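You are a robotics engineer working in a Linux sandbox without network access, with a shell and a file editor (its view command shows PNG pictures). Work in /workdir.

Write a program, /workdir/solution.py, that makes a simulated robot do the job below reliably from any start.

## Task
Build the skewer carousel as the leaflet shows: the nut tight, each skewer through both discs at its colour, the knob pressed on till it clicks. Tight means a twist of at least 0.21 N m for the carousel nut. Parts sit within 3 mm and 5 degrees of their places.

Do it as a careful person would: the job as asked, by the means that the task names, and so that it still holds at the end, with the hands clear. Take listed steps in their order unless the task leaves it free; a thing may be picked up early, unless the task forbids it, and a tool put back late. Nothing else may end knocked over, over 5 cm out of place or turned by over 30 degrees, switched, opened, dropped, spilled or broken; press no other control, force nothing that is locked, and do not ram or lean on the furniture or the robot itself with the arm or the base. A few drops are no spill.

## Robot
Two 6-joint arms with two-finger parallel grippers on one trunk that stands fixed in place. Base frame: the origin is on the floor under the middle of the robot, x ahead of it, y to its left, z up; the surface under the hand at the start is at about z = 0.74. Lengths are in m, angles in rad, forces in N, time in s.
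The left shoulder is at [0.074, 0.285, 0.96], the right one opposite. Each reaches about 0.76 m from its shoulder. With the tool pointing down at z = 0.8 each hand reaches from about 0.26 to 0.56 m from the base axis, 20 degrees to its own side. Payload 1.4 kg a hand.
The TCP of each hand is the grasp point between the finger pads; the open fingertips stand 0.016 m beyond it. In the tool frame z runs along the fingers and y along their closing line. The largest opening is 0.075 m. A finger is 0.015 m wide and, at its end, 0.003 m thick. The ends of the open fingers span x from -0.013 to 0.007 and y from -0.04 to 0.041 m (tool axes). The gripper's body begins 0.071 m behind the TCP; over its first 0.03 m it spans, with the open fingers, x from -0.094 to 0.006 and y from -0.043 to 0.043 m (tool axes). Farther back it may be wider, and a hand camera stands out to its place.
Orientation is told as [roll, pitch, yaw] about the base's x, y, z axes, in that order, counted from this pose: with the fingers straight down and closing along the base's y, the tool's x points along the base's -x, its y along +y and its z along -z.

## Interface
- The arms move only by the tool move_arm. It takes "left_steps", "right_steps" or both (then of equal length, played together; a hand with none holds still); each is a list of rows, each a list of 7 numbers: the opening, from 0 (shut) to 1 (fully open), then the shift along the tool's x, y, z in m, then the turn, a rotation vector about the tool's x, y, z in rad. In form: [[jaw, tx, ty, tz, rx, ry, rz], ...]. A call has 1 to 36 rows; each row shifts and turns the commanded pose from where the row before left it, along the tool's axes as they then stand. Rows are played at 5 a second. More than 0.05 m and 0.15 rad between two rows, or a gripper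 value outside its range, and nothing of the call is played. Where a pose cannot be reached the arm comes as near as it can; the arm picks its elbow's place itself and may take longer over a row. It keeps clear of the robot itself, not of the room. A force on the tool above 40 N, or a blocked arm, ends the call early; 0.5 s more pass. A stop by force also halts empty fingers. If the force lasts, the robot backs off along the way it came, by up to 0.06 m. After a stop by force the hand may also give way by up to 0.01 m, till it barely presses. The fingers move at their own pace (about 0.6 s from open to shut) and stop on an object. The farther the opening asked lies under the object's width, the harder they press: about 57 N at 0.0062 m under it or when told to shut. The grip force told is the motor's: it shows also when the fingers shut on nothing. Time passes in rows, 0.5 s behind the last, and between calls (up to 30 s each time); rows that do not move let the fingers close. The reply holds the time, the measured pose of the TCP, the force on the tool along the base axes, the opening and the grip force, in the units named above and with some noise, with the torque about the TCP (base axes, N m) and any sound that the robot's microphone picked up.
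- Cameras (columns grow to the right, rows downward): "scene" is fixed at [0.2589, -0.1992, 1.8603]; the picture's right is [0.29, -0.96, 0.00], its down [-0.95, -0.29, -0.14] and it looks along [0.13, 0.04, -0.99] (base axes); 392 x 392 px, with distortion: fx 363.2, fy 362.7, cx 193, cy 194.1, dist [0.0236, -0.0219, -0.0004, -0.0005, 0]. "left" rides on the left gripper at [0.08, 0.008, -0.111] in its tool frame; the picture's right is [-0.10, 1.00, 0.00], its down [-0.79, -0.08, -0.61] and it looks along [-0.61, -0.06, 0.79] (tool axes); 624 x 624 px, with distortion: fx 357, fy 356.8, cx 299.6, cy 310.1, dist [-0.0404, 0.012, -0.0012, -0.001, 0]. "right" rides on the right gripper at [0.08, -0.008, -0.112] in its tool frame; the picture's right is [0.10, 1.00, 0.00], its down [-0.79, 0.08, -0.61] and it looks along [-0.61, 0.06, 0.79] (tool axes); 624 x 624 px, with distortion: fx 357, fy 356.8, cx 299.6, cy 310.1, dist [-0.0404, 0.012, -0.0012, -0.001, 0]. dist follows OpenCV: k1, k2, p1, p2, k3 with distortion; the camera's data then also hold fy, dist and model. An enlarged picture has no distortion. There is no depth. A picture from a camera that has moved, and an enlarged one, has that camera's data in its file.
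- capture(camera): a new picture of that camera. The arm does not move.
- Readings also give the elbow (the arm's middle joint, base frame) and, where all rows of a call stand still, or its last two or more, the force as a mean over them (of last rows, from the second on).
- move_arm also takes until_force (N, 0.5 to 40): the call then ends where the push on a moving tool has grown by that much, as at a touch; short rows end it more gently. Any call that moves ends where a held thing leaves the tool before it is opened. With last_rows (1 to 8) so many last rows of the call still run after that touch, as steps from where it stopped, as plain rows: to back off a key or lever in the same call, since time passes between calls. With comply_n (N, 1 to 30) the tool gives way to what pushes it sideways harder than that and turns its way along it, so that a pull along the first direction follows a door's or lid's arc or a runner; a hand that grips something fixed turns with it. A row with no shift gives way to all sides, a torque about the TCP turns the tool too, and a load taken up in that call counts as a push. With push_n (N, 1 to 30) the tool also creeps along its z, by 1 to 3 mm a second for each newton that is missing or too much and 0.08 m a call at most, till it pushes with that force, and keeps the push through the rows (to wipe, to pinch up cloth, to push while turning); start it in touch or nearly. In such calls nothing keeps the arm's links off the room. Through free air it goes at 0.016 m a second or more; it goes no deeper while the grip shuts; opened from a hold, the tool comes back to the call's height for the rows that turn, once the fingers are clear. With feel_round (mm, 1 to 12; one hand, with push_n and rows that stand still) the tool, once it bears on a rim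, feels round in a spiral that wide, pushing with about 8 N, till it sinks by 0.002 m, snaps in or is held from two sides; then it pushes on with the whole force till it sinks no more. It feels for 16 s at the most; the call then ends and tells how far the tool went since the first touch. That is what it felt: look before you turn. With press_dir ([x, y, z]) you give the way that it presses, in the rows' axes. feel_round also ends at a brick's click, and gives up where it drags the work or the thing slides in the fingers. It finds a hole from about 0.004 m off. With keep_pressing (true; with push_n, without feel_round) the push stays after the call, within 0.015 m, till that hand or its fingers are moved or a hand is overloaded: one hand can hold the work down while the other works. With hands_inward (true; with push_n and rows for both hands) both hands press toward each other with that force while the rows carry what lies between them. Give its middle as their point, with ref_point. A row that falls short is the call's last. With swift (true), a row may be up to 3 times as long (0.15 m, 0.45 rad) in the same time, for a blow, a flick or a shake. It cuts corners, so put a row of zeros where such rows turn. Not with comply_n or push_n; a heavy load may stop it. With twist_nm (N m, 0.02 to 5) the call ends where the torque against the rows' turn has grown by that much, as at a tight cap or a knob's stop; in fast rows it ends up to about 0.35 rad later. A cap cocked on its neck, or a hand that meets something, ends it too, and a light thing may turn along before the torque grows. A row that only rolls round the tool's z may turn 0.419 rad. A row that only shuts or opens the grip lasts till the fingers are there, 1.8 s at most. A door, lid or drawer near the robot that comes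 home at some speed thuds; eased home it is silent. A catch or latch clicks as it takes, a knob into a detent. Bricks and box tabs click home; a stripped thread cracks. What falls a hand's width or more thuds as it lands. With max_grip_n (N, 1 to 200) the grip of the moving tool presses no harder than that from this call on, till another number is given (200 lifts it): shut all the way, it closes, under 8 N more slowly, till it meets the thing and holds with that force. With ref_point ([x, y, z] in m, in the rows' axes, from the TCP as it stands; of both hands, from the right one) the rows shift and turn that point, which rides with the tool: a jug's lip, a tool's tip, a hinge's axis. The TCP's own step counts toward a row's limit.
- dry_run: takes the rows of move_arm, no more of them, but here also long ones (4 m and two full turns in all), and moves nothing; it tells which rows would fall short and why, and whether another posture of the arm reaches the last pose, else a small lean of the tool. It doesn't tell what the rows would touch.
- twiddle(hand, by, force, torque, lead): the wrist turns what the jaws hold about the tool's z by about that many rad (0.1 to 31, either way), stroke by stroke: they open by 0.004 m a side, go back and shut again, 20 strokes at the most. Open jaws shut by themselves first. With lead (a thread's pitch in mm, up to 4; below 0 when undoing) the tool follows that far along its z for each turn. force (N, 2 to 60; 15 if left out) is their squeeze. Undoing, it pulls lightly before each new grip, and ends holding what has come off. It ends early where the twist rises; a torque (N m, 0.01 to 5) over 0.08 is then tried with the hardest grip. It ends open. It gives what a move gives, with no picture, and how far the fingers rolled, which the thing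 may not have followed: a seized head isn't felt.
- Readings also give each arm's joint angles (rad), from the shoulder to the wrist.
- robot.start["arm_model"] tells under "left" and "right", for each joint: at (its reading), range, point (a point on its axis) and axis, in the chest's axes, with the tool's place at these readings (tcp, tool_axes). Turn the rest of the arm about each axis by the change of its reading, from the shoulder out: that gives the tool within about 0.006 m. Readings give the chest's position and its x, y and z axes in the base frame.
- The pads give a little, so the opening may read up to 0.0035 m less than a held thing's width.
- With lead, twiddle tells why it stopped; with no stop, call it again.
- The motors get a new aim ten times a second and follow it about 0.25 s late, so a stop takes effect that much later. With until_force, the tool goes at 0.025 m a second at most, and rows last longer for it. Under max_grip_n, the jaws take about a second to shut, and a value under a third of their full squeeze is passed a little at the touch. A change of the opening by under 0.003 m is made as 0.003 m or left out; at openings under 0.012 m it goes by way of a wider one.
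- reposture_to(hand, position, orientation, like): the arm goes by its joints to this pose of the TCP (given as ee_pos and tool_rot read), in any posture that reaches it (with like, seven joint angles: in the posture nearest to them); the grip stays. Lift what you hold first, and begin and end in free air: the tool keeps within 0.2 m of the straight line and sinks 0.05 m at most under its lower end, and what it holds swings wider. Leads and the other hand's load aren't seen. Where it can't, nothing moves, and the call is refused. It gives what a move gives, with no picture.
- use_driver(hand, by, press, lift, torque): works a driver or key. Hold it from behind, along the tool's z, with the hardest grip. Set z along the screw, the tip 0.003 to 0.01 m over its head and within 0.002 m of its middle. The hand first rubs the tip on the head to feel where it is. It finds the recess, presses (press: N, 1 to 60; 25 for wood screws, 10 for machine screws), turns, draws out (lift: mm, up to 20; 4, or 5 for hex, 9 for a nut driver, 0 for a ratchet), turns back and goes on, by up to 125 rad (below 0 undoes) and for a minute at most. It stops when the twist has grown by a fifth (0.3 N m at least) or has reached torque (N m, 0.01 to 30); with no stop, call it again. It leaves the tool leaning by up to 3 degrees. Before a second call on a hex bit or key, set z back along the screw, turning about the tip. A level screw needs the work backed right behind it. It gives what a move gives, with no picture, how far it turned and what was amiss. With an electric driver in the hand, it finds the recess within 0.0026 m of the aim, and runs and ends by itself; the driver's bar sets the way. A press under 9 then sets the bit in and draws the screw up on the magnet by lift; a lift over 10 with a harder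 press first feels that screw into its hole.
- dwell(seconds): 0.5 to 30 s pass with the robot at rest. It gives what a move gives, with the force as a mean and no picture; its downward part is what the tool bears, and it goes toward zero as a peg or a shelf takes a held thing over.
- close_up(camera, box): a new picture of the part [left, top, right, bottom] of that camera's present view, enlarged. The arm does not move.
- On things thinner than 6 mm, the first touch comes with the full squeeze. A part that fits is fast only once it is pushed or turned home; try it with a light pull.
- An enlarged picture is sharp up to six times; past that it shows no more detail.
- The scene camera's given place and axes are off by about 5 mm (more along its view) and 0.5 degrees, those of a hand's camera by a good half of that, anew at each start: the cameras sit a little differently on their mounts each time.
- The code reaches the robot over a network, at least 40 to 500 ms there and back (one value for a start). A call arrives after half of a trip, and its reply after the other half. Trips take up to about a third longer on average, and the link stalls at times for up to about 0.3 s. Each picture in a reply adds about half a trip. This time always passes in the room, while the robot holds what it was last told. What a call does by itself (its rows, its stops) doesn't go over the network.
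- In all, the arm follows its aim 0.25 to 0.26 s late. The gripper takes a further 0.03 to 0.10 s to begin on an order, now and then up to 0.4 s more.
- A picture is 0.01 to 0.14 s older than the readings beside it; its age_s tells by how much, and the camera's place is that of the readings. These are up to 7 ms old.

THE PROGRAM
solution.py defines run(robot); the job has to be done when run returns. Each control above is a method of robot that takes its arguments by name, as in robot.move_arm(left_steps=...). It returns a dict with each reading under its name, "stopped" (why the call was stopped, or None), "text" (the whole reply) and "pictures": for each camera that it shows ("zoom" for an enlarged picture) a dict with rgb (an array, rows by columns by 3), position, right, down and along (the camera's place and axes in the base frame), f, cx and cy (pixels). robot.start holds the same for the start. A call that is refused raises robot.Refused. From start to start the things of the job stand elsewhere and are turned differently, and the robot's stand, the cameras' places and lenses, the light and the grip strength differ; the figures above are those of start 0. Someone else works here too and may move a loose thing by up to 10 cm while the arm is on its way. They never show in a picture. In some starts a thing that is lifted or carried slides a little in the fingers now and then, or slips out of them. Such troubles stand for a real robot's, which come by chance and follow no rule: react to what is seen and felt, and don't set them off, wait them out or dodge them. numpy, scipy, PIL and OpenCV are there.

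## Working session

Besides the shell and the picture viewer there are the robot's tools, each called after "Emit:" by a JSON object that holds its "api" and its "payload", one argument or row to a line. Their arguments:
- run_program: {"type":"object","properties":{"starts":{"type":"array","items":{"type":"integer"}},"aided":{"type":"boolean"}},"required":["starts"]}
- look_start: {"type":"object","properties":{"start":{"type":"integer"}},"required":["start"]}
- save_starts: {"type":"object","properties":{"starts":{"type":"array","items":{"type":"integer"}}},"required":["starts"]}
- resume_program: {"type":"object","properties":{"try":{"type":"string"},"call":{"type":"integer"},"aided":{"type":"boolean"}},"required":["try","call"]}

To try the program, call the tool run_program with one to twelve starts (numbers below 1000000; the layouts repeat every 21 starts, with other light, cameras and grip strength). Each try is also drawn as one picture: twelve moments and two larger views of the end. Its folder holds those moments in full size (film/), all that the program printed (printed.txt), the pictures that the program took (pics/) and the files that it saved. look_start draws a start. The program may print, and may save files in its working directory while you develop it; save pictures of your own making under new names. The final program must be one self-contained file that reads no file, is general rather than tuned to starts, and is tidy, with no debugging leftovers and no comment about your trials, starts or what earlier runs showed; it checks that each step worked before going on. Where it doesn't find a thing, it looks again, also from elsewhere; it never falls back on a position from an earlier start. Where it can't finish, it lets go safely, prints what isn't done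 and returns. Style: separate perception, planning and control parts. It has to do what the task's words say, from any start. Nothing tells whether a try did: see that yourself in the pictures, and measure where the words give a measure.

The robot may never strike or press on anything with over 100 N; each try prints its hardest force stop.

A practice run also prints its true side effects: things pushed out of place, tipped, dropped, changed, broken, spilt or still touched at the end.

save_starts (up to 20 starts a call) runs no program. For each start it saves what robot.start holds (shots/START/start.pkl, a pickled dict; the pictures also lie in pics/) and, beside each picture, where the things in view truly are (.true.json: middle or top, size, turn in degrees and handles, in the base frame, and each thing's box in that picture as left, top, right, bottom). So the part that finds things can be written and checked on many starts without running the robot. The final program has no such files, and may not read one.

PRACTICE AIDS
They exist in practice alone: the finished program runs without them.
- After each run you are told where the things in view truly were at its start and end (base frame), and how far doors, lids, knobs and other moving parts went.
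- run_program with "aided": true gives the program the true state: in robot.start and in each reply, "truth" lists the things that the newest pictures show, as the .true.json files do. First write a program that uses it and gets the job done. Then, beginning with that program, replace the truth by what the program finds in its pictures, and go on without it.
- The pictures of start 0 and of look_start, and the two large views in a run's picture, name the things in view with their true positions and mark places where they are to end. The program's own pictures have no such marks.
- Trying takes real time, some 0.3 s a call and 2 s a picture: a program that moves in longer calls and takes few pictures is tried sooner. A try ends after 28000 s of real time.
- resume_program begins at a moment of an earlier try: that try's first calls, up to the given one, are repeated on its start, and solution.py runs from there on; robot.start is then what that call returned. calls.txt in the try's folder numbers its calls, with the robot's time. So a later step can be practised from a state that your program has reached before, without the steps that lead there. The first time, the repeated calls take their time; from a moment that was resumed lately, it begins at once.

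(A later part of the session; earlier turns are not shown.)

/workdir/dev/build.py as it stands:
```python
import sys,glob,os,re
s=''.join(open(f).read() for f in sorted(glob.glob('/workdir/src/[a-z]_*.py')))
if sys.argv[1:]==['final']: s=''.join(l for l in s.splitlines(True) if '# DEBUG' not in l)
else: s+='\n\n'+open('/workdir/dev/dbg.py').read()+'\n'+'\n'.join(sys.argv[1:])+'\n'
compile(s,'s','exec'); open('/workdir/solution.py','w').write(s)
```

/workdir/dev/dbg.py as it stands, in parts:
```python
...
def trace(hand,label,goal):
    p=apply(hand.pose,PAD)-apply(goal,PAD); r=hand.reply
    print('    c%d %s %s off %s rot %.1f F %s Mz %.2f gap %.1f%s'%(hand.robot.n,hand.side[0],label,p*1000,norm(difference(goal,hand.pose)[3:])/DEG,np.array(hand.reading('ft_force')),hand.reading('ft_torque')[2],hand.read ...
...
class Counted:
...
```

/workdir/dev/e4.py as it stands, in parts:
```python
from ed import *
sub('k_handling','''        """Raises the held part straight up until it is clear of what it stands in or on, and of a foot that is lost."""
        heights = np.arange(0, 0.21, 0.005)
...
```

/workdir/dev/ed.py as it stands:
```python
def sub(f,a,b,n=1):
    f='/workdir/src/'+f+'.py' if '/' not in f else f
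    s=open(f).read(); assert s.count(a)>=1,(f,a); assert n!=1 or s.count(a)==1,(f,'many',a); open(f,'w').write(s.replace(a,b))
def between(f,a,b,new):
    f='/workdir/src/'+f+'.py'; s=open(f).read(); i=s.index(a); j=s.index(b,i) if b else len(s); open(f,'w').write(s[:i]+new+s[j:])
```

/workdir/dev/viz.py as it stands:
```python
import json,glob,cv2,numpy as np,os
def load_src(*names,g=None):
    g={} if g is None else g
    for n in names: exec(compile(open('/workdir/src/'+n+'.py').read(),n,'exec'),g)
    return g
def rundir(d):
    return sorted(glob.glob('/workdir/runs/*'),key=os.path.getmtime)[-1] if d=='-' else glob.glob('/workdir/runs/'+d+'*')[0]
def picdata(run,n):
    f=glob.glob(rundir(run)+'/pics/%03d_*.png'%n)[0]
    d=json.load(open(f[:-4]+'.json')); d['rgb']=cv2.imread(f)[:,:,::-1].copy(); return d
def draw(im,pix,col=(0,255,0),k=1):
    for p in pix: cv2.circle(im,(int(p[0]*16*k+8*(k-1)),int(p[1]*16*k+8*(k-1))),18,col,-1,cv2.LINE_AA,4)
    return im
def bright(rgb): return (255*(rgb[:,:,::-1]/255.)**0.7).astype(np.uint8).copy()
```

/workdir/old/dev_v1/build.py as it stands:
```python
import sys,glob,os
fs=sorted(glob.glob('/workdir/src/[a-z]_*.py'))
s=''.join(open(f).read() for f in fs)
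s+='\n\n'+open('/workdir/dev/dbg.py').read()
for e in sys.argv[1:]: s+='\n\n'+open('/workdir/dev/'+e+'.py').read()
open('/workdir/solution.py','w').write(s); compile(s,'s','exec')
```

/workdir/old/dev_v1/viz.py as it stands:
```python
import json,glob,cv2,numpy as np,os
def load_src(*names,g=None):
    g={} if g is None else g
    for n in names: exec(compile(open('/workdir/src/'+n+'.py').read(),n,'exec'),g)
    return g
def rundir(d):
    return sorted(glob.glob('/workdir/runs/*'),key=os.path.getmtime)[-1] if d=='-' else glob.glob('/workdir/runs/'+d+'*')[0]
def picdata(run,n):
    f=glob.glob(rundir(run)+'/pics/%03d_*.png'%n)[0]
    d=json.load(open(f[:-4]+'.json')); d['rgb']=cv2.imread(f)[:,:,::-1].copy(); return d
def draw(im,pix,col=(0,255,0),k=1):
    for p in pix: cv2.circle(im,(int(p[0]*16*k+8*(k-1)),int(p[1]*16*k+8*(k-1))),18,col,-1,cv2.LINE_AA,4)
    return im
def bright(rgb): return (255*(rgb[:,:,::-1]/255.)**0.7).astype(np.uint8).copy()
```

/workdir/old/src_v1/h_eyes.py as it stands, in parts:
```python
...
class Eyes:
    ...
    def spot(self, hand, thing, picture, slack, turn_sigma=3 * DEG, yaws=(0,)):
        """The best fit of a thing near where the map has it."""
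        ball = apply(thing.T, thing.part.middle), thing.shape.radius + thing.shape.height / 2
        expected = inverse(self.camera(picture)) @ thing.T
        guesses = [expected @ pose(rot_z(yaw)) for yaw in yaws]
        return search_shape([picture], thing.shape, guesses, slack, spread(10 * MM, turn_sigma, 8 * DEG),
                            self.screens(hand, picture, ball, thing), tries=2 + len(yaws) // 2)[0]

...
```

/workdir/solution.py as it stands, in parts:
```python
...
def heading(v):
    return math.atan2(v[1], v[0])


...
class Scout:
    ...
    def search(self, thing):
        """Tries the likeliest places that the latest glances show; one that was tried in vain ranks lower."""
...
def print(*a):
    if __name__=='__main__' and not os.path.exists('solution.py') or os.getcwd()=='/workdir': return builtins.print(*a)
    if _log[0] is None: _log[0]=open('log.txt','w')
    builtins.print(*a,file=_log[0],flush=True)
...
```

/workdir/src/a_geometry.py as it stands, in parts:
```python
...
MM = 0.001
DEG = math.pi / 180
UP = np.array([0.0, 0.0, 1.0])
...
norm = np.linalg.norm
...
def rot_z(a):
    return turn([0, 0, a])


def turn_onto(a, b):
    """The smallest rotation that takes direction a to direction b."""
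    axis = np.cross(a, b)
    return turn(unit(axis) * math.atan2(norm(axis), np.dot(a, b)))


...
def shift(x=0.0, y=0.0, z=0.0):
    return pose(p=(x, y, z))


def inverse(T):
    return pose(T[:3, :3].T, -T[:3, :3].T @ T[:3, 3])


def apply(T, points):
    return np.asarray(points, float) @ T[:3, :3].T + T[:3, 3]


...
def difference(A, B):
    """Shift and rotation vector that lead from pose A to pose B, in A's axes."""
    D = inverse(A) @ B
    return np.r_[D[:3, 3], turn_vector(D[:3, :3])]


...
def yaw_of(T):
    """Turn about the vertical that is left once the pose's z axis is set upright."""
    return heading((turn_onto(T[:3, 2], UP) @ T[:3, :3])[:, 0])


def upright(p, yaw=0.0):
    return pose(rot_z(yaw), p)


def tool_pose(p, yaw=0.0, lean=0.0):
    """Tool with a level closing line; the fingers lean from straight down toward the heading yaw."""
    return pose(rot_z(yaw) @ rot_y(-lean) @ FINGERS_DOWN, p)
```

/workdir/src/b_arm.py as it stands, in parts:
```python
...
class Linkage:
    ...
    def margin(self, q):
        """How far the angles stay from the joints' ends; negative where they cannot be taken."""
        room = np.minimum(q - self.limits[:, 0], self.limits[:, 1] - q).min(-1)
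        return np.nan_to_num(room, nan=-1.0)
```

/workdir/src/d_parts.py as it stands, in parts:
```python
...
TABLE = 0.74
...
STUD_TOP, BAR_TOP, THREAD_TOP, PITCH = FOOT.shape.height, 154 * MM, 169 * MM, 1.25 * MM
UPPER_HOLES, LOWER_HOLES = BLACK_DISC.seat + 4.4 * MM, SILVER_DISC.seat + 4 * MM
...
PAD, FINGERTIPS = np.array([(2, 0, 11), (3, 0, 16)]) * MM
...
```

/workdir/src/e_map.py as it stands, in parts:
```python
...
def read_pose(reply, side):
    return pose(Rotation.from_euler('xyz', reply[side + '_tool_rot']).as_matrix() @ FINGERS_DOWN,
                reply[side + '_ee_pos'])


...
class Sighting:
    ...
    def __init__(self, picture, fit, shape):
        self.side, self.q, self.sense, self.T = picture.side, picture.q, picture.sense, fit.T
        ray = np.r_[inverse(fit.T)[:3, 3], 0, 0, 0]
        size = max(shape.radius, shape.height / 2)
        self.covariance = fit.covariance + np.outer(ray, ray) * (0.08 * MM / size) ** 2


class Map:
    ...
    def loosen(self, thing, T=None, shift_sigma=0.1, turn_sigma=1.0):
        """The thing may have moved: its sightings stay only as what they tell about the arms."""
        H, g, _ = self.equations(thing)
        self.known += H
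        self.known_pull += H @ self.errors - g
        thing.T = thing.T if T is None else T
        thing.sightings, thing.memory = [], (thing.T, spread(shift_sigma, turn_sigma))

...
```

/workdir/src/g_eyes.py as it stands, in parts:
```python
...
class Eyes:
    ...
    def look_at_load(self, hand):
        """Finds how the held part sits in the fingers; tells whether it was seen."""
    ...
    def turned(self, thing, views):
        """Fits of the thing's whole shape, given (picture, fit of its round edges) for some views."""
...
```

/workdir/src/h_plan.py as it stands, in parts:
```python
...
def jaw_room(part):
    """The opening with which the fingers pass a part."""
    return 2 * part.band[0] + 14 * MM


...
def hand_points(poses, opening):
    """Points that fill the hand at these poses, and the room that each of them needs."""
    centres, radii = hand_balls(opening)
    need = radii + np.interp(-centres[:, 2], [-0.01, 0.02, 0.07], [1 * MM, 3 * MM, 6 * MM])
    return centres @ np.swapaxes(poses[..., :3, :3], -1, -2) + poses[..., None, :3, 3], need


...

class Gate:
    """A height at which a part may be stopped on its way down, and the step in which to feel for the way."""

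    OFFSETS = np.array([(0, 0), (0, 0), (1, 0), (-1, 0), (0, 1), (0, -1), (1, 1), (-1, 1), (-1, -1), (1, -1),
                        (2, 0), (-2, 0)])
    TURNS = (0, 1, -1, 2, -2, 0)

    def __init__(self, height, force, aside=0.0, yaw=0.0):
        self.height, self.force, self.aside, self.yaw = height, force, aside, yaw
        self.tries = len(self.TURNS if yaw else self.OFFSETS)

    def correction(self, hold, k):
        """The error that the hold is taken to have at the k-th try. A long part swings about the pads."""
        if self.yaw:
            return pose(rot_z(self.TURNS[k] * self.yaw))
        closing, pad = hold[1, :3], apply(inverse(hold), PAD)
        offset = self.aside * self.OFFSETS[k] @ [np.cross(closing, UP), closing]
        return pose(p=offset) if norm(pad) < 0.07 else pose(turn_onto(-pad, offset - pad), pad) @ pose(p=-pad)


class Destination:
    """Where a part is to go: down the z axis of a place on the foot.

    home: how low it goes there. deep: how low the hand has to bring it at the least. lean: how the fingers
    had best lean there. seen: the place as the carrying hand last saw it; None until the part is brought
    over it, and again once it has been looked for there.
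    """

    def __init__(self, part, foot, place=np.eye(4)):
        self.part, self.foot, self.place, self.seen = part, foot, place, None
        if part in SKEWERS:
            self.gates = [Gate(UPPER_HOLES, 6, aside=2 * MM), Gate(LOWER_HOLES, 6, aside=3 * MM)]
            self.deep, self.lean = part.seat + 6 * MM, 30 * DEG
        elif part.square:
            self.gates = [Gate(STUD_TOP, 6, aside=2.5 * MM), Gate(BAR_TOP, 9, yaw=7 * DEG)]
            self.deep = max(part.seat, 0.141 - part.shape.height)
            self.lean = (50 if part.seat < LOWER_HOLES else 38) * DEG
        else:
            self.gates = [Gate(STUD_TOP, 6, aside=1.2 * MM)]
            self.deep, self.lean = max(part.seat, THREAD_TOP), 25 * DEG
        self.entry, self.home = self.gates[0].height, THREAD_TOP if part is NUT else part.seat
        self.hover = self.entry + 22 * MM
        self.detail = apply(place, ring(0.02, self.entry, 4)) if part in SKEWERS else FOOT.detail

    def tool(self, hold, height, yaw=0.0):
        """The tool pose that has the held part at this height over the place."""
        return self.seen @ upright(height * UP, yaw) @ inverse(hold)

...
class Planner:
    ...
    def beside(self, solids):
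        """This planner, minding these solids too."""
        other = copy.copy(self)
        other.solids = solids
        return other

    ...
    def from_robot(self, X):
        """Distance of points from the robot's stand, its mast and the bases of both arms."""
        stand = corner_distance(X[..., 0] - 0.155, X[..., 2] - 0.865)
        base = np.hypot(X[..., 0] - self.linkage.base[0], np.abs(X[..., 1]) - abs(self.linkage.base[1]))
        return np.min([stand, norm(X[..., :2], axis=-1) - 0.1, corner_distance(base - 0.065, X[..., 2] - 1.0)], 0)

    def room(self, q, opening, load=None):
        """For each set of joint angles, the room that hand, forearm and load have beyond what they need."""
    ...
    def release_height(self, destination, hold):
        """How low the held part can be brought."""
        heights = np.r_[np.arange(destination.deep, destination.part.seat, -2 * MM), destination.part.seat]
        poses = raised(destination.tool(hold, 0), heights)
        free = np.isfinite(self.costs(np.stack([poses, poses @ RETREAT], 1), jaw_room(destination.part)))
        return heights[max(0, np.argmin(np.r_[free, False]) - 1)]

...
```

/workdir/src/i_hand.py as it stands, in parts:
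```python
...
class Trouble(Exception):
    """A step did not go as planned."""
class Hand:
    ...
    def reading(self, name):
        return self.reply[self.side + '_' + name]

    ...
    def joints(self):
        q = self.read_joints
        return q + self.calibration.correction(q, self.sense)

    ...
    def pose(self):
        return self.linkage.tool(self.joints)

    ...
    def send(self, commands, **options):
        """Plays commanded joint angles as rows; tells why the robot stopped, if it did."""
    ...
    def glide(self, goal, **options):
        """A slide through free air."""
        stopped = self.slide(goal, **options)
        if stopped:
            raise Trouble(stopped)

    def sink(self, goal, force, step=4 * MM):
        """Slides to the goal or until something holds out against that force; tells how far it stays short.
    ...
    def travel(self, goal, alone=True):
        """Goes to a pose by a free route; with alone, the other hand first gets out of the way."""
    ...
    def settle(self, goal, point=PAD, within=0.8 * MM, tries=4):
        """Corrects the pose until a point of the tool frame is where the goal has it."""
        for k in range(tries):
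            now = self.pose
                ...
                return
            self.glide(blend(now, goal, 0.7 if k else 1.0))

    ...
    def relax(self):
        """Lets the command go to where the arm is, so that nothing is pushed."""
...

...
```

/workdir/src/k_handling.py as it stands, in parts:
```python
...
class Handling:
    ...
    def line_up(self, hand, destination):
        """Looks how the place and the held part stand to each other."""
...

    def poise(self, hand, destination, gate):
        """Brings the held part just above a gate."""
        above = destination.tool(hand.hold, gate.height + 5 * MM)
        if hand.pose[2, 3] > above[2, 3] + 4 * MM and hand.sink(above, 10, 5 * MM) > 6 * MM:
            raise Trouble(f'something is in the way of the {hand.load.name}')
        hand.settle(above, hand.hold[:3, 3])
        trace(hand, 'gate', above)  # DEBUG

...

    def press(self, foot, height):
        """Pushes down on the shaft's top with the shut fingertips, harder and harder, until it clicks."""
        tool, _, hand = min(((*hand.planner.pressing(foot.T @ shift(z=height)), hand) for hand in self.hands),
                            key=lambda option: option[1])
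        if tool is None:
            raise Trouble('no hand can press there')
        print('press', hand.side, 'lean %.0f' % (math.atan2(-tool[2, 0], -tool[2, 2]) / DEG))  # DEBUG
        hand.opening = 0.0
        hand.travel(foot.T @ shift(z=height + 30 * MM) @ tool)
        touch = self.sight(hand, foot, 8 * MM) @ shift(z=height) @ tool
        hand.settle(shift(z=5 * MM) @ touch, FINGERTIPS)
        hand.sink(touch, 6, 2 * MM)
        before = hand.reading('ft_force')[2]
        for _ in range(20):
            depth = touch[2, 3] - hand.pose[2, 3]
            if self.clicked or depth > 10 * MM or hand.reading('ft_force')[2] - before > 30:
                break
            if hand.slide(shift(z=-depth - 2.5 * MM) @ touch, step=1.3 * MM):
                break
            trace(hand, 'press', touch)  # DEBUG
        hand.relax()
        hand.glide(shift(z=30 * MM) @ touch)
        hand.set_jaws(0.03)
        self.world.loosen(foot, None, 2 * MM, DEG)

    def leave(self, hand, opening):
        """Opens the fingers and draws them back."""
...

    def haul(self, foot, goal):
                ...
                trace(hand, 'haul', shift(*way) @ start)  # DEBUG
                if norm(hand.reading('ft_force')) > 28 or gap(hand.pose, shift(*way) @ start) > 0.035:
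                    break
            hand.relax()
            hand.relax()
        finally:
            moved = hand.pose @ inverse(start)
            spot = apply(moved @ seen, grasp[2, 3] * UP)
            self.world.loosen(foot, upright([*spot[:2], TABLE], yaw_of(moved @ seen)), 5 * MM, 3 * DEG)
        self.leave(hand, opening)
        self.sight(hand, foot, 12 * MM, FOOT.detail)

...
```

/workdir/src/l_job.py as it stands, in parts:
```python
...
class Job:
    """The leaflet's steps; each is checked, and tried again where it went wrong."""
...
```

```bash
cd /workdir; grep "wrig" runs/051_start23/log.txt | cut -c1-200; grep "look foot\|load drip" runs/051_start23/log.txt | cut -c1-150 | head -14; grep -n -m1 -A24 "load drip pan 0... tilt.*c1[6-9]" runs/051_start23/log.txt | head -1; awk '/c18[0-9] l|c19[0-9] l|c20[0-5] l/' runs/051_start23/log.txt | cut -c1-110
```

```text
   wrig ok 2.9/2/2/-7 3.4/3/9/-40
   wrig ok 3.0/-2/1/2
   wrig ok 1.6/2/1/0 6.4/4/0/-4
   wrig ok 2.1/-3/-0/2 4.8/-4/1/4
   wrig ok 1.7/2/0/-5 2.5/3/9/-35 2.6/3/9/-32 2.6/2/2/-4 4.2/0/-0/4
   wrig ok 3.4/3/1/-2
   wrig ok 1.0/-3/10/0 1.7/-4/15/1 1.7/-5/14/-7 2.0/-4/16/-22 2.1/-2/14/-49 1.7/0/17/-45 1.5/2/15/-51 1.4/3/15/-36 1.3/2/15/-16 1.6/0/14/-2 2.3/-3/14/-4 4.9/-4/1/3
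   wrig ok 0.5/-1/3/28 1.1/-3/11/40 1.2/-3/10/40 1.4/-2/5/6 2.9/0/2/-8 2.7/1/-1/-57 2.9/3/-3/-67 2.8/3/-3/-66 2.9/2/-1/-19 2.7/0/-3/3 3.0/-1/-0/34
   wrig ok 0.9/1/-1/-8 2.7/3/3/-14 2.7/3/3/-15 3.6/2/1/2
   wrig ok 1.0/3/9/0 1.9/4/18/17 2.0/5/16/12 2.0/4/13/38 1.9/2/15/54 1.7/0/15/64 1.6/-2/15/61 1.5/-2/18/46 1.6/-2/16/23 1.8/-0/14/3 2.0/3/12/-2 5.4/5/-2/-6
  [1 c126 r] look foot 0.74 tilt 0.4 err [-6.   3.6  0.8] yaw 0.6 true tilt 0 change [-1.2  2.6  0.9] [-0.3 -0.4 -0.1]
  [2 c151 r] look foot 0.75 tilt 0.5 err [-5.   3.5  0.6] yaw -2.6 true tilt 0 change [ 2.6 -2.2  0.7] [-0.5  0.1 -2.8]
  [5 c166 l] load drip pan 0.67 tilt 1.5 err [-7.3 -2.7  1.9] yaw 0.0 true tilt 2 change [ 0.2 -0.6  0.5] [ 0.3  0.2 -0. ]
  [6 c169 l] look foot 0.68 tilt 0.6 err [-2.5  1.3  4.6] yaw -2.4 true tilt 0 change [ 1.4 -2.8  4.5] [-0.5 -0.2  0.1]
  [7 c170 l] load drip pan 0.64 tilt 2.3 err [-3.1  3.1  1. ] yaw 3.1 true tilt 2 change [ 0.2 -0.3 -0.6] [-0.3 -0.4 -0. ]
  [8 c211 l] look foot 0.61 tilt 0.4 err [-3.5  2.2  3.6] yaw -2.1 true tilt 0 change [-21.3  12.    3.4] [-0.2 -0.2 -2.7]
  [10 c225 l] look foot 0.77 tilt 0.4 err [-2.4  1.2  1.6] yaw -2.7 true tilt 0 change [-9.7  5.5  1.6] [-0.4 -0.  -1.4]
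  [11 c226 l] load drip pan 0.62 tilt 0.6 err [-0.3 -0.3  1.4] yaw 4.3 true tilt 1 change [ 0.1 -0.  -0. ] [ 0.2  0.3 -0. ]
  [12 c271 l] look foot 0.86 tilt 0.4 err [-0.7  0.2  3. ] yaw -2.9 true tilt 0 change [-2.1  1.2  3. ] [-0.2 -0.1 -0.4]
  [13 c272 l] load drip pan 0.62 tilt 1.8 err [0.  0.2 1.4] yaw 4.2 true tilt 2 change [ 0. -0. -0.] [-0. -0. -0.]
  [14 c313 l] look foot 0.87 tilt 0.3 err [-1.3  0.7  2.3] yaw -2.8 true tilt 0 change [-0.5  0.   2.3] [-0.1  0.1  0.1]
  [15 c314 l] load drip pan 0.63 tilt 0.9 err [-0.6  0.7  1.1] yaw 4.8 true tilt 1 change [-0.   0.1 -0.1] [ 0.  0. -0.]
  [16 c362 l] look foot 0.79 tilt 0.5 err [0.1 1.2 2.4] yaw -3.2 true tilt 0 change [-20.8  13.3   2.5] [-0.3 -0.3  0.6]
  [18 c374 l] look foot 0.84 tilt 0.3 err [0.7 0.5 0.9] yaw 0.0 true tilt 0 change [-10.5   6.4   0.9] [-0.2  0.2  3.1]
    c180 l sink off [-3.2  1.2 -1. ] rot 0.9 F [-3.7  0.7 -3.4] Mz 0.00 gap 31.0
    c181 l sink off [-2.8  0.6 -2.9] rot 1.0 F [-5.3  2.2 -2.7] Mz 0.00 gap 31.0
    c183 l sink off [ 5.2  2.1 -1.4] rot 0.5 F [-0.8  0.  -1.1] Mz -0.02 gap 31.0 STOP
    c184 l sink off [ 5.3  3.  -1.6] rot 0.6 F [-1.2 -0.1 -1.9] Mz 0.01 gap 31.0 STOP
    c190 l sink off [-3.4 -5.4 -3.6] rot 1.1 F [ 1.2 -0.2 -0.5] Mz -0.02 gap 31.0 STOP
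    c191 l sink off [-3.8 -3.9 -3.8] rot 1.3 F [-0.1  0.  -2.6] Mz -0.04 gap 31.0 STOP
    c192 l sink off [-2.7 -2.8 -3.4] rot 1.4 F [ 3.1 -4.7 -2.8] Mz 0.04 gap 31.0
    c193 l sink off [-3.2 -3.3 -2.3] rot 1.4 F [-1.  -0.3 -0.1] Mz -0.05 gap 31.0 STOP
    c195 l sink off [-4.2 12.6 -3.8] rot 1.5 F [ 0.2  0.5 -2.4] Mz 0.01 gap 31.0 STOP
    c196 l sink off [-4.8  5.5 -5.8] rot 1.9 F [ 0.7 -0.9 -0.9] Mz -0.05 gap 31.0 STOP
    c197 l sink off [-4.7  4.3 -5.5] rot 1.8 F [-2.7  2.  -3.2] Mz 0.04 gap 31.0
    c198 l sink off [-4.7  3.1 -4.9] rot 1.7 F [ 1.   1.2 -0.4] Mz 0.02 gap 31.0
    c203 l gate off [-1.3  1.  -1.9] rot 0.3 F [ 1.1 -1.1 -2.2] Mz -0.03 gap 31.0
    c205 l sink off [-1.2  0.5 33. ] rot 0.2 F [ 0.7 -0.5 -1.9] Mz -0.01 gap 31.0 STOP
```

```bash
cd /workdir; cat > dev/yaws2.py <<'EOF'
import sys,glob,re,pickle,numpy as np,math
rows=[]
for f in sorted(glob.glob('/workdir/runs/04[0-3]*/log.txt')):
    done=0
    for l in open(f):
        if l.startswith('DONE'): done=int(l.split()[1])
        m=re.search(r'\[(\d+) c\d+ (.)\] look foot ([01]\.\d\d).*yaw (\S+) true',l)
        if m and done<6:
            try: lab,sh,T,pics=pickle.load(open(f[:-7]+'dbg/%03d.pkl'%int(m[1]),'rb'))
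            except Exception as e:
                if not rows and 'E' not in globals(): E=1; print(e)
                continue
            c=np.linalg.inv(T)[:3,3]; a=(math.degrees(math.atan2(c[1],c[0]))+45)%90-45
            rows.append((done,len(pics),a,np.hypot(*c[:2]),c[2],float(m[4])))
R=np.array(rows); print(len(R))
for name,sel in (('survey',R[:,0]==0),('later',R[:,0]>0)):
  for n in (1,2):
    for lo,hi in ((-45,-30),(-30,-15),(-15,-6),(-6,6),(6,15),(15,30),(30,45)):
        s=R[sel&(R[:,1]==n)&(R[:,2]>=lo)&(R[:,2]<hi),5]
        if len(s): print(name,n,lo,hi,'n',len(s),'med %.1f sd %.1f max %.1f'%(np.median(s),s.std(),abs(s).max()))
for d in range(1,6):
    s=R[R[:,0]==d,5]; print(d,len(s),'med %.1f sd %.1f'%(np.median(s),s.std()))
EOF
python3 dev/build.py; cd dev; python3 - <<'EOF'
import sys; sys.path.insert(0,'/workdir')
from solution import *
exec(open('yaws2.py').read())
EOF
```

```text
(no output)
```

```bash
cd /workdir; cat dev/log.txt; rm dev/log.txt
```

```text
167
survey 1 -45 -30 n 2 med 2.2 sd 0.5 max 2.7
survey 1 -30 -15 n 6 med 0.1 sd 2.6 max 7.1
survey 1 -15 -6 n 1 med 0.8 sd 0.0 max 0.8
survey 1 -6 6 n 4 med -1.1 sd 2.5 max 4.4
survey 1 6 15 n 5 med -1.4 sd 1.5 max 2.6
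survey 1 15 30 n 3 med -1.3 sd 1.5 max 2.7
survey 2 -45 -30 n 6 med 0.7 sd 1.1 max 1.9
survey 2 -30 -15 n 3 med 1.9 sd 0.6 max 2.4
survey 2 30 45 n 14 med 0.8 sd 1.8 max 4.2
later 1 -45 -30 n 18 med -1.4 sd 1.2 max 3.5
later 1 -30 -15 n 9 med 0.6 sd 0.9 max 1.1
later 1 -6 6 n 14 med -0.1 sd 2.5 max 6.4
later 1 6 15 n 2 med 0.6 sd 0.7 max 1.3
later 1 15 30 n 7 med -0.6 sd 1.1 max 2.1
later 1 30 45 n 8 med -0.8 sd 1.4 max 2.5
later 2 -45 -30 n 28 med -1.9 sd 2.1 max 6.7
later 2 -30 -15 n 8 med -0.5 sd 1.2 max 2.3
later 2 -6 6 n 11 med -0.5 sd 1.8 max 3.4
later 2 6 15 n 1 med -1.1 sd 0.0 max 1.1
later 2 15 30 n 6 med 0.5 sd 2.2 max 3.7
later 2 30 45 n 11 med 0.7 sd 1.2 max 1.7
1 58 med -0.3 sd 2.2
2 16 med -0.6 sd 1.2
3 16 med -0.9 sd 1.3
4 17 med -1.1 sd 1.2
5 16 med -0.9 sd 1.3
```

```bash
cd /workdir/dev; python3 - <<'EOF'
from ed import *
between('h_plan','class Gate:','class Destination:','''class Gate:
    """A height at which a part has to find a hole or the stud, and the step in which to feel for the way."""

    OFFSETS = np.array([(0, 0), (0, 0), (1, 0), (-1, 0), (0, 1), (0, -1), (1, 1), (-1, 1), (-1, -1), (1, -1),
                        (2, 0), (-2, 0)])

    def __init__(self, height, step):
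        self.height, self.step = height, step

    def correction(self, hold, offset):
        """The error of the hold that one of the offsets stands for. A long part swings about the pads."""
        closing, pad = hold[1, :3], apply(inverse(hold), PAD)
        aside = self.step * offset @ [np.cross(closing, UP), closing]
        return pose(p=aside) if norm(pad) < 0.07 else pose(turn_onto(-pad, aside - pad), pad) @ pose(p=-pad)


''')
sub('h_plan','[Gate(UPPER_HOLES, 6, aside=2 * MM), Gate(LOWER_HOLES, 6, aside=3 * MM)]','[Gate(UPPER_HOLES, 2 * MM), Gate(LOWER_HOLES, 3 * MM)]')
sub('h_plan','[Gate(STUD_TOP, 6, aside=2.5 * MM), Gate(BAR_TOP, 9, yaw=7 * DEG)]','[Gate(STUD_TOP, 2.5 * MM)]')
sub('h_plan','[Gate(STUD_TOP, 6, aside=1.2 * MM)]','[Gate(STUD_TOP, 1.2 * MM)]')
between('k_handling','    def poise(','    def press(','''    def poise(self, hand, destination, height):
        """Brings the held part just above a height."""
        above = destination.tool(hand.hold, height + 5 * MM)
        if hand.pose[2, 3] > above[2, 3] + 4 * MM and hand.sink(above, 10, 5 * MM) > 6 * MM:
            raise Trouble(f'something is in the way of the {hand.load.name}')
        hand.settle(above, hand.hold[:3, 3])
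        trace(hand, 'gate', above)  # DEBUG

    def gets_past(self, hand, destination, height, force):
        """Tells whether a push takes the held part well below a height."""
        depth = min(14 * MM, height - hand.load.seat)
        short = hand.sink(destination.tool(hand.hold, height - depth), force, 2 * MM)
        if short >= depth / 2: print('BLOCKED at %.1f' % (destination.height(hand.pose @ hand.hold) / MM))  # DEBUG
        return short < depth / 2

    def pass_gate(self, hand, destination, gate):
        """Lowers the held part through a narrow point; where it is stopped, tries beside."""
        for k, offset in enumerate(gate.OFFSETS):
            if gate is destination.gates[0] and (k or not hand.load.square):
                self.poise(hand, destination, gate.height)
                self.line_up(hand, destination)
            hold, hand.hold = hand.hold, hand.hold @ gate.correction(hand.hold, offset)
            self.poise(hand, destination, gate.height)
            if self.gets_past(hand, destination, gate.height, 6):
                return
            hand.glide(destination.tool(hand.hold, gate.height + 5 * MM))
            hand.hold = hold
            self.world.loosen(destination.foot, None, 2 * MM, DEG)
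        raise Trouble(f'the {hand.load.name} does not go in')

    def centre(self, hand, destination):
        """Finds the stud's middle by touching it with the four walls of the held part's hole."""
        height = BAR_TOP + 13 * MM
        for axis in np.eye(3)[:2]:
            hand.settle(destination.tool(hand.hold, height), hand.hold[:3, 3], 1.2 * MM)
            shorts = []
            for way in (axis, -axis):
                aside = destination.seen[:3, :3] @ way * 8 * MM
                shorts.append(hand.sink(pose(p=aside) @ destination.tool(hand.hold, height), 3, 2 * MM))
                hand.relax()
            destination.seen = destination.seen @ pose(p=axis * (shorts[1] - shorts[0]) / 2)
            print('centre %.1f width %.1f' % ((shorts[1] - shorts[0]) / 2 / MM, 16 - sum(shorts) / MM))  # DEBUG

    def wriggle(self, hand, destination):
        """Turns the held part to and fro under a light push until it sinks, and keeps it turned so."""
        height = destination.height(hand.pose @ hand.hold)
        poses = [destination.tool(hand.hold, height - 4 * MM, k * 1.5 * DEG) for k in range(-4, 5)]
        commands = hand.commands(hand.linkage.joints(np.array(poses)))
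        k, way = 4, 1 if hand.reading('ft_torque')[2] > 0 else -1
        for _ in range(18):
            if not 0 <= k + way < len(commands) or way * hand.reading('ft_torque')[2] < -0.25:
                way = -way
            k += way
            stopped = hand.send([commands[k]])
            if stopped:
                raise Trouble(stopped)
            trace(hand, 'wriggle %d' % k, poses[4])  # DEBUG
            if destination.height(hand.pose @ hand.hold) < height - 2.5 * MM:
                break
        destination.seen = destination.seen @ pose(rot_z(difference(destination.seen, hand.pose @ hand.hold)[5]))

    def pass_bar_top(self, hand, destination):
        """Lowers the held part from the stud onto the square bar; where it is stopped, tries it turned.
        A wide part hides the stud and would be cocked by a push off its middle, so it is centred first."""
        wide = hand.load.flat
        for k, turn_by in enumerate(np.array([0, 0, 9, -18, 27, -36]) * DEG):
            destination.seen = destination.seen @ pose(rot_z(turn_by))
            if wide and k in (1, 2, 4):
                self.centre(hand, destination)
            seen = destination.seen
            self.poise(hand, destination, BAR_TOP)
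            if self.gets_past(hand, destination, BAR_TOP, 8):
                return
            if k or not wide:
                self.wriggle(hand, destination)
                if self.gets_past(hand, destination, BAR_TOP, 8):
                    return
            self.eyes.look_at_load(hand)
            hand.glide(destination.tool(hand.hold, BAR_TOP + 8 * MM))
            destination.seen = seen
        raise Trouble(f'the {hand.load.name} does not go on the bar')

    def lower(self, hand, destination):
        """Takes a part that is past the narrow points as far down as the hand can."""
        part, height = hand.load, hand.planner.release_height(destination, hand.hold)
        force, step = (10, 5 * MM) if part.square else (8, 3 * MM)
        for k in range(6):
            if k and part.square:
                if k % 2 == 0:
                    self.eyes.look_at_load(hand)
                self.wriggle(hand, destination)
            short = hand.sink(destination.tool(hand.hold, height), force, step)
            print('release at %.1f planned %.1f seat %.1f' % (destination.height(hand.pose @ hand.hold) / MM, height / MM, part.seat / MM))  # DEBUG
            if height + short < max(height, destination.home) + 5 * MM:
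                return
        raise Trouble(f'the {part.name} sticks on its way down')

    def put_in(self, hand, destination):
        """Brings the held part over its place and down, and leaves it there."""
        hand.travel(destination.foot.T @ destination.place @ shift(z=destination.hover) @ inverse(hand.hold))
        hand.heard = hand.partner.heard = ''
        self.line_up(hand, destination)
        try:
            for gate in destination.gates:
                self.pass_gate(hand, destination, gate)
            if hand.load.square:
                self.pass_bar_top(hand, destination)
            self.lower(hand, destination)
        finally:
            self.world.loosen(destination.foot, None, 2 * MM, 1.5 * DEG)
        self.leave(hand, jaw_room(hand.load))

''')
sub('k_handling',"upright([*spot[:2], TABLE], yaw_of(moved @ seen)), 5 * MM, 3 * DEG)","upright([*spot[:2], TABLE], yaw_of(moved @ seen)), 5 * MM, 1.5 * DEG)")
sub('e_map','''(0.08 * MM / size) ** 2
''','''(0.08 * MM / size) ** 2
        self.covariance[5, 5] += (1.5 * DEG) ** 2 * (len(shape.bar) > 0 and len(shape.spots) == 0)
''')
EOF
grep -n "spots\|self.bar" ../src/c_fit.py | head -20; grep -n "would meet" -B12 ../runs/043_start34/log.txt | head -30 | cut -c1-250
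```

```text
12:    lines: straight edges. spots: level circles (x, y, z, radius). bar: a square bar, as (half width,
16:    def __init__(self, profile, lines=(), spots=(), bar=(), rough=0.0):
20:        self.circles += [tuple(np.array(s) * MM) for s in spots]
25:        self.bar = [(w * MM, z * MM) for w, z in bar]
42:    def topped(self, other, height, spots=False):
45:        both.circles = self.circles + [(x, y, z + h, r) for x, y, z, r in other.circles if spots or x == y == 0]
63:        for (w0, z0), (w1, z1) in zip(self.bar, self.bar[1:]):
295-    c297 l sink off [-0.1 -0.3  1. ] rot 0.3 F [ 0.2  0.4 -0.9] Mz 0.00 gap 30.9
296-    c301 l gate off [ 0.3 -0.4 -0.8] rot 0.2 F [ 0.7  0.1 -3.8] Mz -0.03 gap 30.9
297-    c302 l sink off [ 1.  -1.2  3.2] rot 0.4 F [-3.2  1.8 -2.9] Mz 0.03 gap 30.9
298-    c303 l sink off [ 0.6 -1.   1.1] rot 0.7 F [ 0.7 -1.9  0.1] Mz 0.03 gap 30.9
299-    c304 l sink off [ 0.5 -1.1  0.9] rot 0.3 F [-1.2  1.2 -0.5] Mz -0.05 gap 30.9
300-release at 128.9 planned 128.0 seat 128.0
301-  [100 c308 l] look foot 0.68 tilt 0.2 err [ 3.  -4.2 -0.2] yaw -0.8 true tilt 0 change [-0.7  0.1 -0.1] [ 0.2  0.2 -1.2]
302-  [101 c309 l] rider black disc 0.76 tilt 0.1 err [ 3.4 -4.3 -0.1] yaw -0.9 true tilt 0 change [ 0.2 -0.1  0. ] [-0.1 -0.1  0.3]
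303-DONE 6 put the black disc on call 309 t=622 real 434
304-pick brass collar left direct  cost 0.9 lean 35 at [311.5 295.3 746.5] tilt 0
305-    c310 l travel off [-0.3  1.   0.5] rot 0.2 F [-0.7 -0.9 -0.3] Mz 0.01 gap 50.0
306-  [102 c311 l] look brass collar 0.82 tilt 0.3 err [ 6.  -3.4 -1.3] yaw -0.3 true tilt 0 change [0.2 0.5 0.2] [ 0.2 -0.1  0.3]
307:   TEXT call 312 left hand out of reach, approached as far as the arm can: row 2 (row 2: the arm would meet the robot's body; short by 0.008 m and 0.0 rad)
308-Trouble at "put the brass collar on": out of reach
309-   at call 312 glide < grip < pick_up < install < attempt
310-pick brass collar left direct  cost 0.9 lean 35 at [311.8 295.4 746.6] tilt 0
311-    c317 l travel off [-0.2 -0.1  0.6] rot 0.4 F [ 0.7 -0.9  1.3] Mz -0.01 gap 50.0
312-  [103 c318 l] look brass collar 0.82 tilt 0.3 err [ 5.9 -3.9 -1.5] yaw -0.4 true tilt 0 change [ 0.2 -0.1 -0.1] [ 0.1 -0.1  0.1]
313:   TEXT call 319 left hand out of reach, approached as far as the arm can: row 2 (row 2: the arm would meet the robot's body; short by 0.012 m and 0.0 rad)
314-Trouble at "put the brass collar on": out of reach
315-   at call 319 glide < grip < pick_up < install < attempt
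316-pick brass collar left direct  cost 0.9 lean 35 at [311.8 295.3 746.5] tilt 0
317-    c324 l travel off [-0.7  0.7  0.8] rot 0.4 F [ 0.2 -0.5  1.8] Mz 0.02 gap 50.0
318-  [104 c325 l] look brass collar 0.82 tilt 0.3 err [ 5.8 -3.9 -1.3] yaw -0.4 true tilt 0 change [ 0.1 -0.1  0.2] [ 0.  -0.1  0.1]
319:   TEXT call 326 left hand out of reach, approached as far as the arm can: row 2 (row 2: the arm would meet the robot's body; short by 0.01 m and 0.0 rad)
320-Trouble at "put the brass collar on": out of reach
321-   at call 326 glide < grip < pick_up < install < attempt
322-pick brass collar left direct  cost 0.9 lean 35 at [311.8 295.3 746.5] tilt 0
323-    c331 l travel off [-0.1  1.7  0.7] rot 0.8 F [ 0.  -0.1  2. ] Mz 0.02 gap 50.0
324-  [105 c332 l] look brass collar 0.82 tilt 0.4 err [ 6.  -2.8 -1.3] yaw -0.2 true tilt 0 change [-0.4  0.9  0.2] [0.  0.  0.2]
```

```bash
cd /workdir; cd dev; python3 - <<'EOF'
from ed import *
sub('e_map',"(len(shape.bar) > 0 and len(shape.spots) == 0)","(bool(shape.bar) and not any(x for x, _, _, _ in shape.circles))")
EOF
cd ..; sed -n 8,50p src/c_fit.py; cat > dev/x_body.py <<'EOF'
import re
def run(robot):
    job=Job(Counted(robot)); out=[]; rng=np.random.default_rng(0)
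    for side,hand in zip((1,-1),job.hands):
        here=read_pose(robot.start,hand.side); n=0
        while n<70:
            y=side*rng.uniform(0.0,0.5); z=rng.uniform(0.755,0.87); yaw=rng.uniform(-100,100)*DEG; lean=rng.uniform(-20,60)*DEG
            P=np.array([tool_pose((x,y,z),yaw,lean) for x in np.arange(0.385,0.21,-0.005)])
            q=hand.linkage.joints(P); ok=hand.linkage.margin(q)>0.03
            if not ok[0]: continue
            m=np.argmin(np.r_[ok,False]); P=P[:m]; X,need=hand_points(P,0.05); room=(hand.planner.from_robot(X)-need).min(1)
            if room[-1]>0.015 or room[0]<0.01: continue
            n+=1; poses=[here]+list(P)
            r=robot.dry_run(**{hand.side+'_steps':[[0.66,*difference(a,b).tolist()] for a,b in zip(poses,poses[1:])]})
            out.append((hand.side,P,room,r['text']))
    pickle.dump(out,open('body.pkl','wb')); builtins.print(out[0][3][:600])
EOF
python3 dev/build.py "exec(open('/workdir/dev/x_body.py').read())"
```

```text
    """A body of revolution about z, with further edges.

    profile: (radius, height, flags) rows from the bottom up; 'e' marks a circular edge, 'c' a circle that
    shows only as part of the contour, 's' a wall (up to the next row) whose silhouette shows.
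    lines: straight edges. spots: level circles (x, y, z, radius). bar: a square bar, as (half width,
    height) rows. rough: how far the edges stray from all this. covers: other shapes, each with its pose on this one, that only hide.
    """

    def __init__(self, profile, lines=(), spots=(), bar=(), rough=0.0):
        rows = [(r * MM, z * MM, flags) for r, z, flags in profile]
        pairs = list(zip(rows, rows[1:]))
        self.circles = [(0, 0, z, r) for r, z, flags in rows if 'e' in flags]
        self.circles += [tuple(np.array(s) * MM) for s in spots]
        self.walls = [(a[0], a[1], b[0], b[1]) for a, b in pairs if 's' in a[2]]
        self.skin = np.array([(a[0], a[1], b[0], b[1]) for a, b in pairs])
        self.bends = [(a, b, c) for a, b, c in zip(rows, rows[1:], rows[2:]) if 'c' in b[2]]
        self.lines = [np.array(l, float) * MM for l in lines]
        self.bar = [(w * MM, z * MM) for w, z in bar]
        self.rough, self.covers = rough * MM, []
        self.radius = max(r for r, _, _ in rows)
        self.height = max(z for _, z, _ in rows)

    def plain(self):
        """This shape without the edges that depend on how it is turned about its axis."""
        bare = copy.copy(self)
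        bare.circles, bare.lines, bare.bar = [c for c in self.circles if c[0] == c[1] == 0], [], []
        return bare

    def marks(self):
        """Only the edges that show how this shape is turned about its axis."""
        marks = copy.copy(self)
        marks.circles, marks.walls, marks.bends = [c for c in self.circles if c[0] or c[1]], [], []
        return marks

    def topped(self, other, height, spots=False):
        """This shape with another one set on its axis at that height."""
        both, h = copy.copy(self), height
        both.circles = self.circles + [(x, y, z + h, r) for x, y, z, r in other.circles if spots or x == y == 0]
        both.walls = self.walls + [(r0, z0 + h, r1, z1 + h) for r0, z0, r1, z1 in other.walls]
        both.skin = np.vstack([self.skin, other.skin + [0, h, 0, h]])
        both.bends = self.bends + [[(r, z + h, f) for r, z, f in bend] for bend in other.bends]
        both.height = max(self.height, other.height + h)
        return both
```

Emit:
{"api": "run_program", "payload": {
  "starts": [34],
  "aided": true
}}

```text
start 34: the program ran to its end; ended at 18 s after 140 calls; force stops 0; side effects: none; picture: runs/052_start34/film.png
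truly, at the start (base frame, m): carousel foot middle [0.494, -0.009, 0.835], turned -91.0 degrees; drip pan middle [0.369, -0.25, 0.758], turned -110.0 degrees; short spacer middle [0.465, 0.395, 0.753], turned 114.0 degrees; silver skewer disc middle [0.54, 0.207, 0.758], turned -86.0 degrees; long spacer middle [0.59, 0.375, 0.778], turned -21.0 degrees; black skewer disc middle [0.375, 0.195, 0.758], turned -86.0 degrees; brass collar middle [0.306, 0.299, 0.755], turned -37.0 degrees; red skewer middle [0.334, -0.385, 0.809], turned -88.0 degrees; green skewer middle [0.406, -0.382, 0.809], turned -88.0 degrees; red skewer middle [0.37, -0.383, 0.809], turned -88.0 degrees; green skewer middle [0.514, -0.379, 0.809], turned -88.0 degrees; red skewer middle [0.442, -0.381, 0.809], turned -88.0 degrees; green skewer middle [0.55, -0.378, 0.809], turned -88.0 degrees; red skewer middle [0.478, -0.38, 0.809], turned -88.0 degrees; green skewer middle [0.586, -0.376, 0.809], turned -88.0 degrees; carousel nut middle [0.638, -0.179, 0.747], turned -7.0 degrees
truly, at the end (base frame, m): carousel foot middle [0.494, -0.009, 0.835], turned -91.0 degrees; drip pan middle [0.369, -0.25, 0.758], turned -110.0 degrees; short spacer middle [0.465, 0.395, 0.753], turned 114.0 degrees; silver skewer disc middle [0.54, 0.207, 0.758], turned -86.0 degrees; long spacer middle [0.59, 0.375, 0.778], turned -21.0 degrees; black skewer disc middle [0.375, 0.195, 0.758], turned -86.0 degrees; brass collar middle [0.306, 0.299, 0.755], turned -37.0 degrees; red skewer middle [0.334, -0.385, 0.809], turned -88.0 degrees; green skewer middle [0.406, -0.382, 0.809], turned -88.0 degrees; red skewer middle [0.37, -0.383, 0.809], turned -88.0 degrees; green skewer middle [0.514, -0.379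, 0.809], turned -88.0 degrees; red skewer middle [0.442, -0.381, 0.809], turned -88.0 degrees; green skewer middle [0.55, -0.378, 0.809], turned -88.0 degrees; red skewer middle [0.478, -0.38, 0.809], turned -88.0 degrees; green skewer middle [0.586, -0.376, 0.809], turned -88.0 degrees; carousel nut middle [0.638, -0.179, 0.747], turned -7.0 degrees
left hand would fall short: row 33, 34, 35 (row 33: the arm would meet the robot's body; short by 0.006 m and 0.0 rad; no clear posture reaches the last pose from here; it does with the tool turned by [0.0, 0.244, 0.087] rad about the base axes)
```

```bash
cd /workdir; cat > dev/t_body.py <<'EOF'
import sys,re; sys.path.insert(0,'/workdir')
from solution import *
D=pickle.load(open('/workdir/runs/052_start34/body.pkl','rb')); rows=[]
for side,P,room,text in D:
    m=re.search(r'row (\d+): ([^;]*)',text); T=P[0]; 
    if not m or 'body' not in m[2]:
        if room[-1]<-0.005 and not m: print('   free though room %.0f'%(room[-1]/MM),side[0],P[-1][:3,3]/MM)
        continue
    k=int(m[1])-1; T=P[k]; X,need=hand_points(T[None],0.05); j=(X[0][:,0]-need).argmin()
    print(side[0],'room %.0f'%(room[k]/MM),T[:3,3]/MM,'yaw %.0f lean %.0f'%(heading(-T[:3,0]*[1,1,0])/DEG,math.atan2(-T[2,0],-T[2,2])/DEG),'cam',apply(T,[0.088,0,-0.121])/MM,'first',k)
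EOF
python3 dev/t_body.py | sort -k3 -n -r | head -50
```

```text
r room 17 [ 230.  -215.6  789.3] yaw 95 lean 9 cam [ 239.7 -321.3  894.7] first 31
r room 16 [ 225.  -176.8  756.4] yaw 86 lean -1 cam [ 219.  -262.8  878.6] first 32
l room 16 [230.  436.8 809.3] yaw 83 lean 41 cam [211.  292.  842.2] first 31
r room 14 [225.  -41.9 792.2] yaw 86 lean 18 cam [ 215.5 -162.3  880.4] first 32
r room 14 [ 220.  -161.2  772.8] yaw 98 lean 54 cam [ 241.7 -309.3  773.9] first 33
l room 14 [225.  288.8 824.3] yaw 92 lean -14 cam [227.4 233.3 963.2] first 32
l room 14 [220.  421.9 803.8] yaw 96 lean 58 cam [235.4 273.4 793.5] first 33
r room 13 [ 220.  -305.1  756.6] yaw -78 lean -7 cam [ 204.5 -234.4  887.6] first 33
l room 13 [225.  318.5 786. ] yaw -92 lean -19 cam [226.4 363.1 928.8] first 32
l room 13 [215.  399.6 792.1] yaw 59 lean -2 cam [172.3 327.5 916. ] first 34
r room 12 [ 215.  -108.3  795.9] yaw -55 lean 3 cam [162.1 -31.4 912.9] first 34
l room 12 [225.  202.3 777.8] yaw -82 lean 26 cam [206.2 333.6 847. ] first 32
l room 12 [220.  457.7 769.7] yaw -85 lean -14 cam [215.5 512.7 908.7] first 33
l room 12 [220.  129.4 782.8] yaw 78 lean -2 cam [202.   47.5 906.7] first 33
r room 11 [ 220.  -354.4  791.5] yaw 78 lean 1 cam [ 201.1 -443.   910.5] first 33
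r room 11 [ 220.  -249.5  777.9] yaw 86 lean -4 cam [ 214.3 -328.6  904.7] first 33
r room 11 [ 220.  -147.2  803.3] yaw 92 lean 17 cam [ 225.1 -266.1  893.9] first 33
r room 11 [ 215.  -285.2  830.1] yaw -64 lean 18 cam [ 161.7 -177.2  918.9] first 34
l room 11 [220.  181.4 792.9] yaw 89 lean -4 cam [218.3 102.2 919.9] first 33
r room 10 [ 220.  -135.3  798.2] yaw 88 lean 8 cam [ 216.6 -239.5  905.5] first 33
r room 10 [ 215.  -332.1  830.9] yaw -83 lean 27 cam [ 198.9 -200.2  899.8] first 34
l room 10 [220.  280.7 821.5] yaw -61 lean 22 cam [158.8 392.  900.6] first 33
l room 10 [215.  282.2 810.7] yaw 80 lean -13 cam [204.7 224.9 948.5] first 34
r room 8 [ 225.  -343.7  822.4] yaw -77 lean 34 cam [ 193.3 -207.1  874.7] first 32
r room 8 [ 215.  -280.8  823.7] yaw 72 lean 17 cam [ 177.3 -394.8  913. ] first 34
r room 7 [ 215.  -347.   822.3] yaw 47 lean 22 cam [ 128.1 -438.8  902.4] first 34
r room 5 [ 225.  -447.7  807.9] yaw 51 lean 19 cam [ 148.1 -542.8  894. ] first 32
l room 3 [220.  394.6 819. ] yaw -56 lean 25 cam [146.2 502.1 892.4] first 33
r room 2 [ 230.  -334.4  804.4] yaw -73 lean 33 cam [ 188.3 -200.9  857.7] first 31
r room 1 [ 225.  -258.4  800.4] yaw 58 lean 17 cam [ 161.5 -360.1  890. ] first 32
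   free though room -8 r [ 215.  -375.   773.9]
   free though room -7 l [215.  220.2 864.8]
   free though room -6 l [250.  363.1 787.2]
   free though room -38 r [ 215.  -485.2  763.2]
   free though room -32 r [ 215.  -318.7  832.7]
   free though room -31 r [ 215.  -434.2  791.3]
   free though room -29 l [215.  161.5 868.9]
   free though room -23 l [215.  116.2 841.1]
   free though room -22 r [ 215.  -496.1  756.8]
   free though room -21 l [215.  487.8 767.4]
   free though room -21 l [215.  285.8 792. ]
   free though room -20 l [225.   61.3 862.4]
   free though room -20 l [215.  195.8 857.4]
   free though room -20 l [215.   41.4 795.6]
   free though room -15 r [ 215.  -379.5  763.7]
   free though room -13 r [ 215.  -312.   823.1]
   free though room -12 r [ 275.  -234.9  792.5]
   free though room -10 r [ 215.  -226.8  853. ]
r room -2 [ 255.  -216.1  813.9] yaw -61 lean 42 cam [184.1 -87.8 843.9] first 26
r room -2 [ 250.  -493.8  802.8] yaw -63 lean 43 cam [ 184.5 -362.6  832.4] first 27
```

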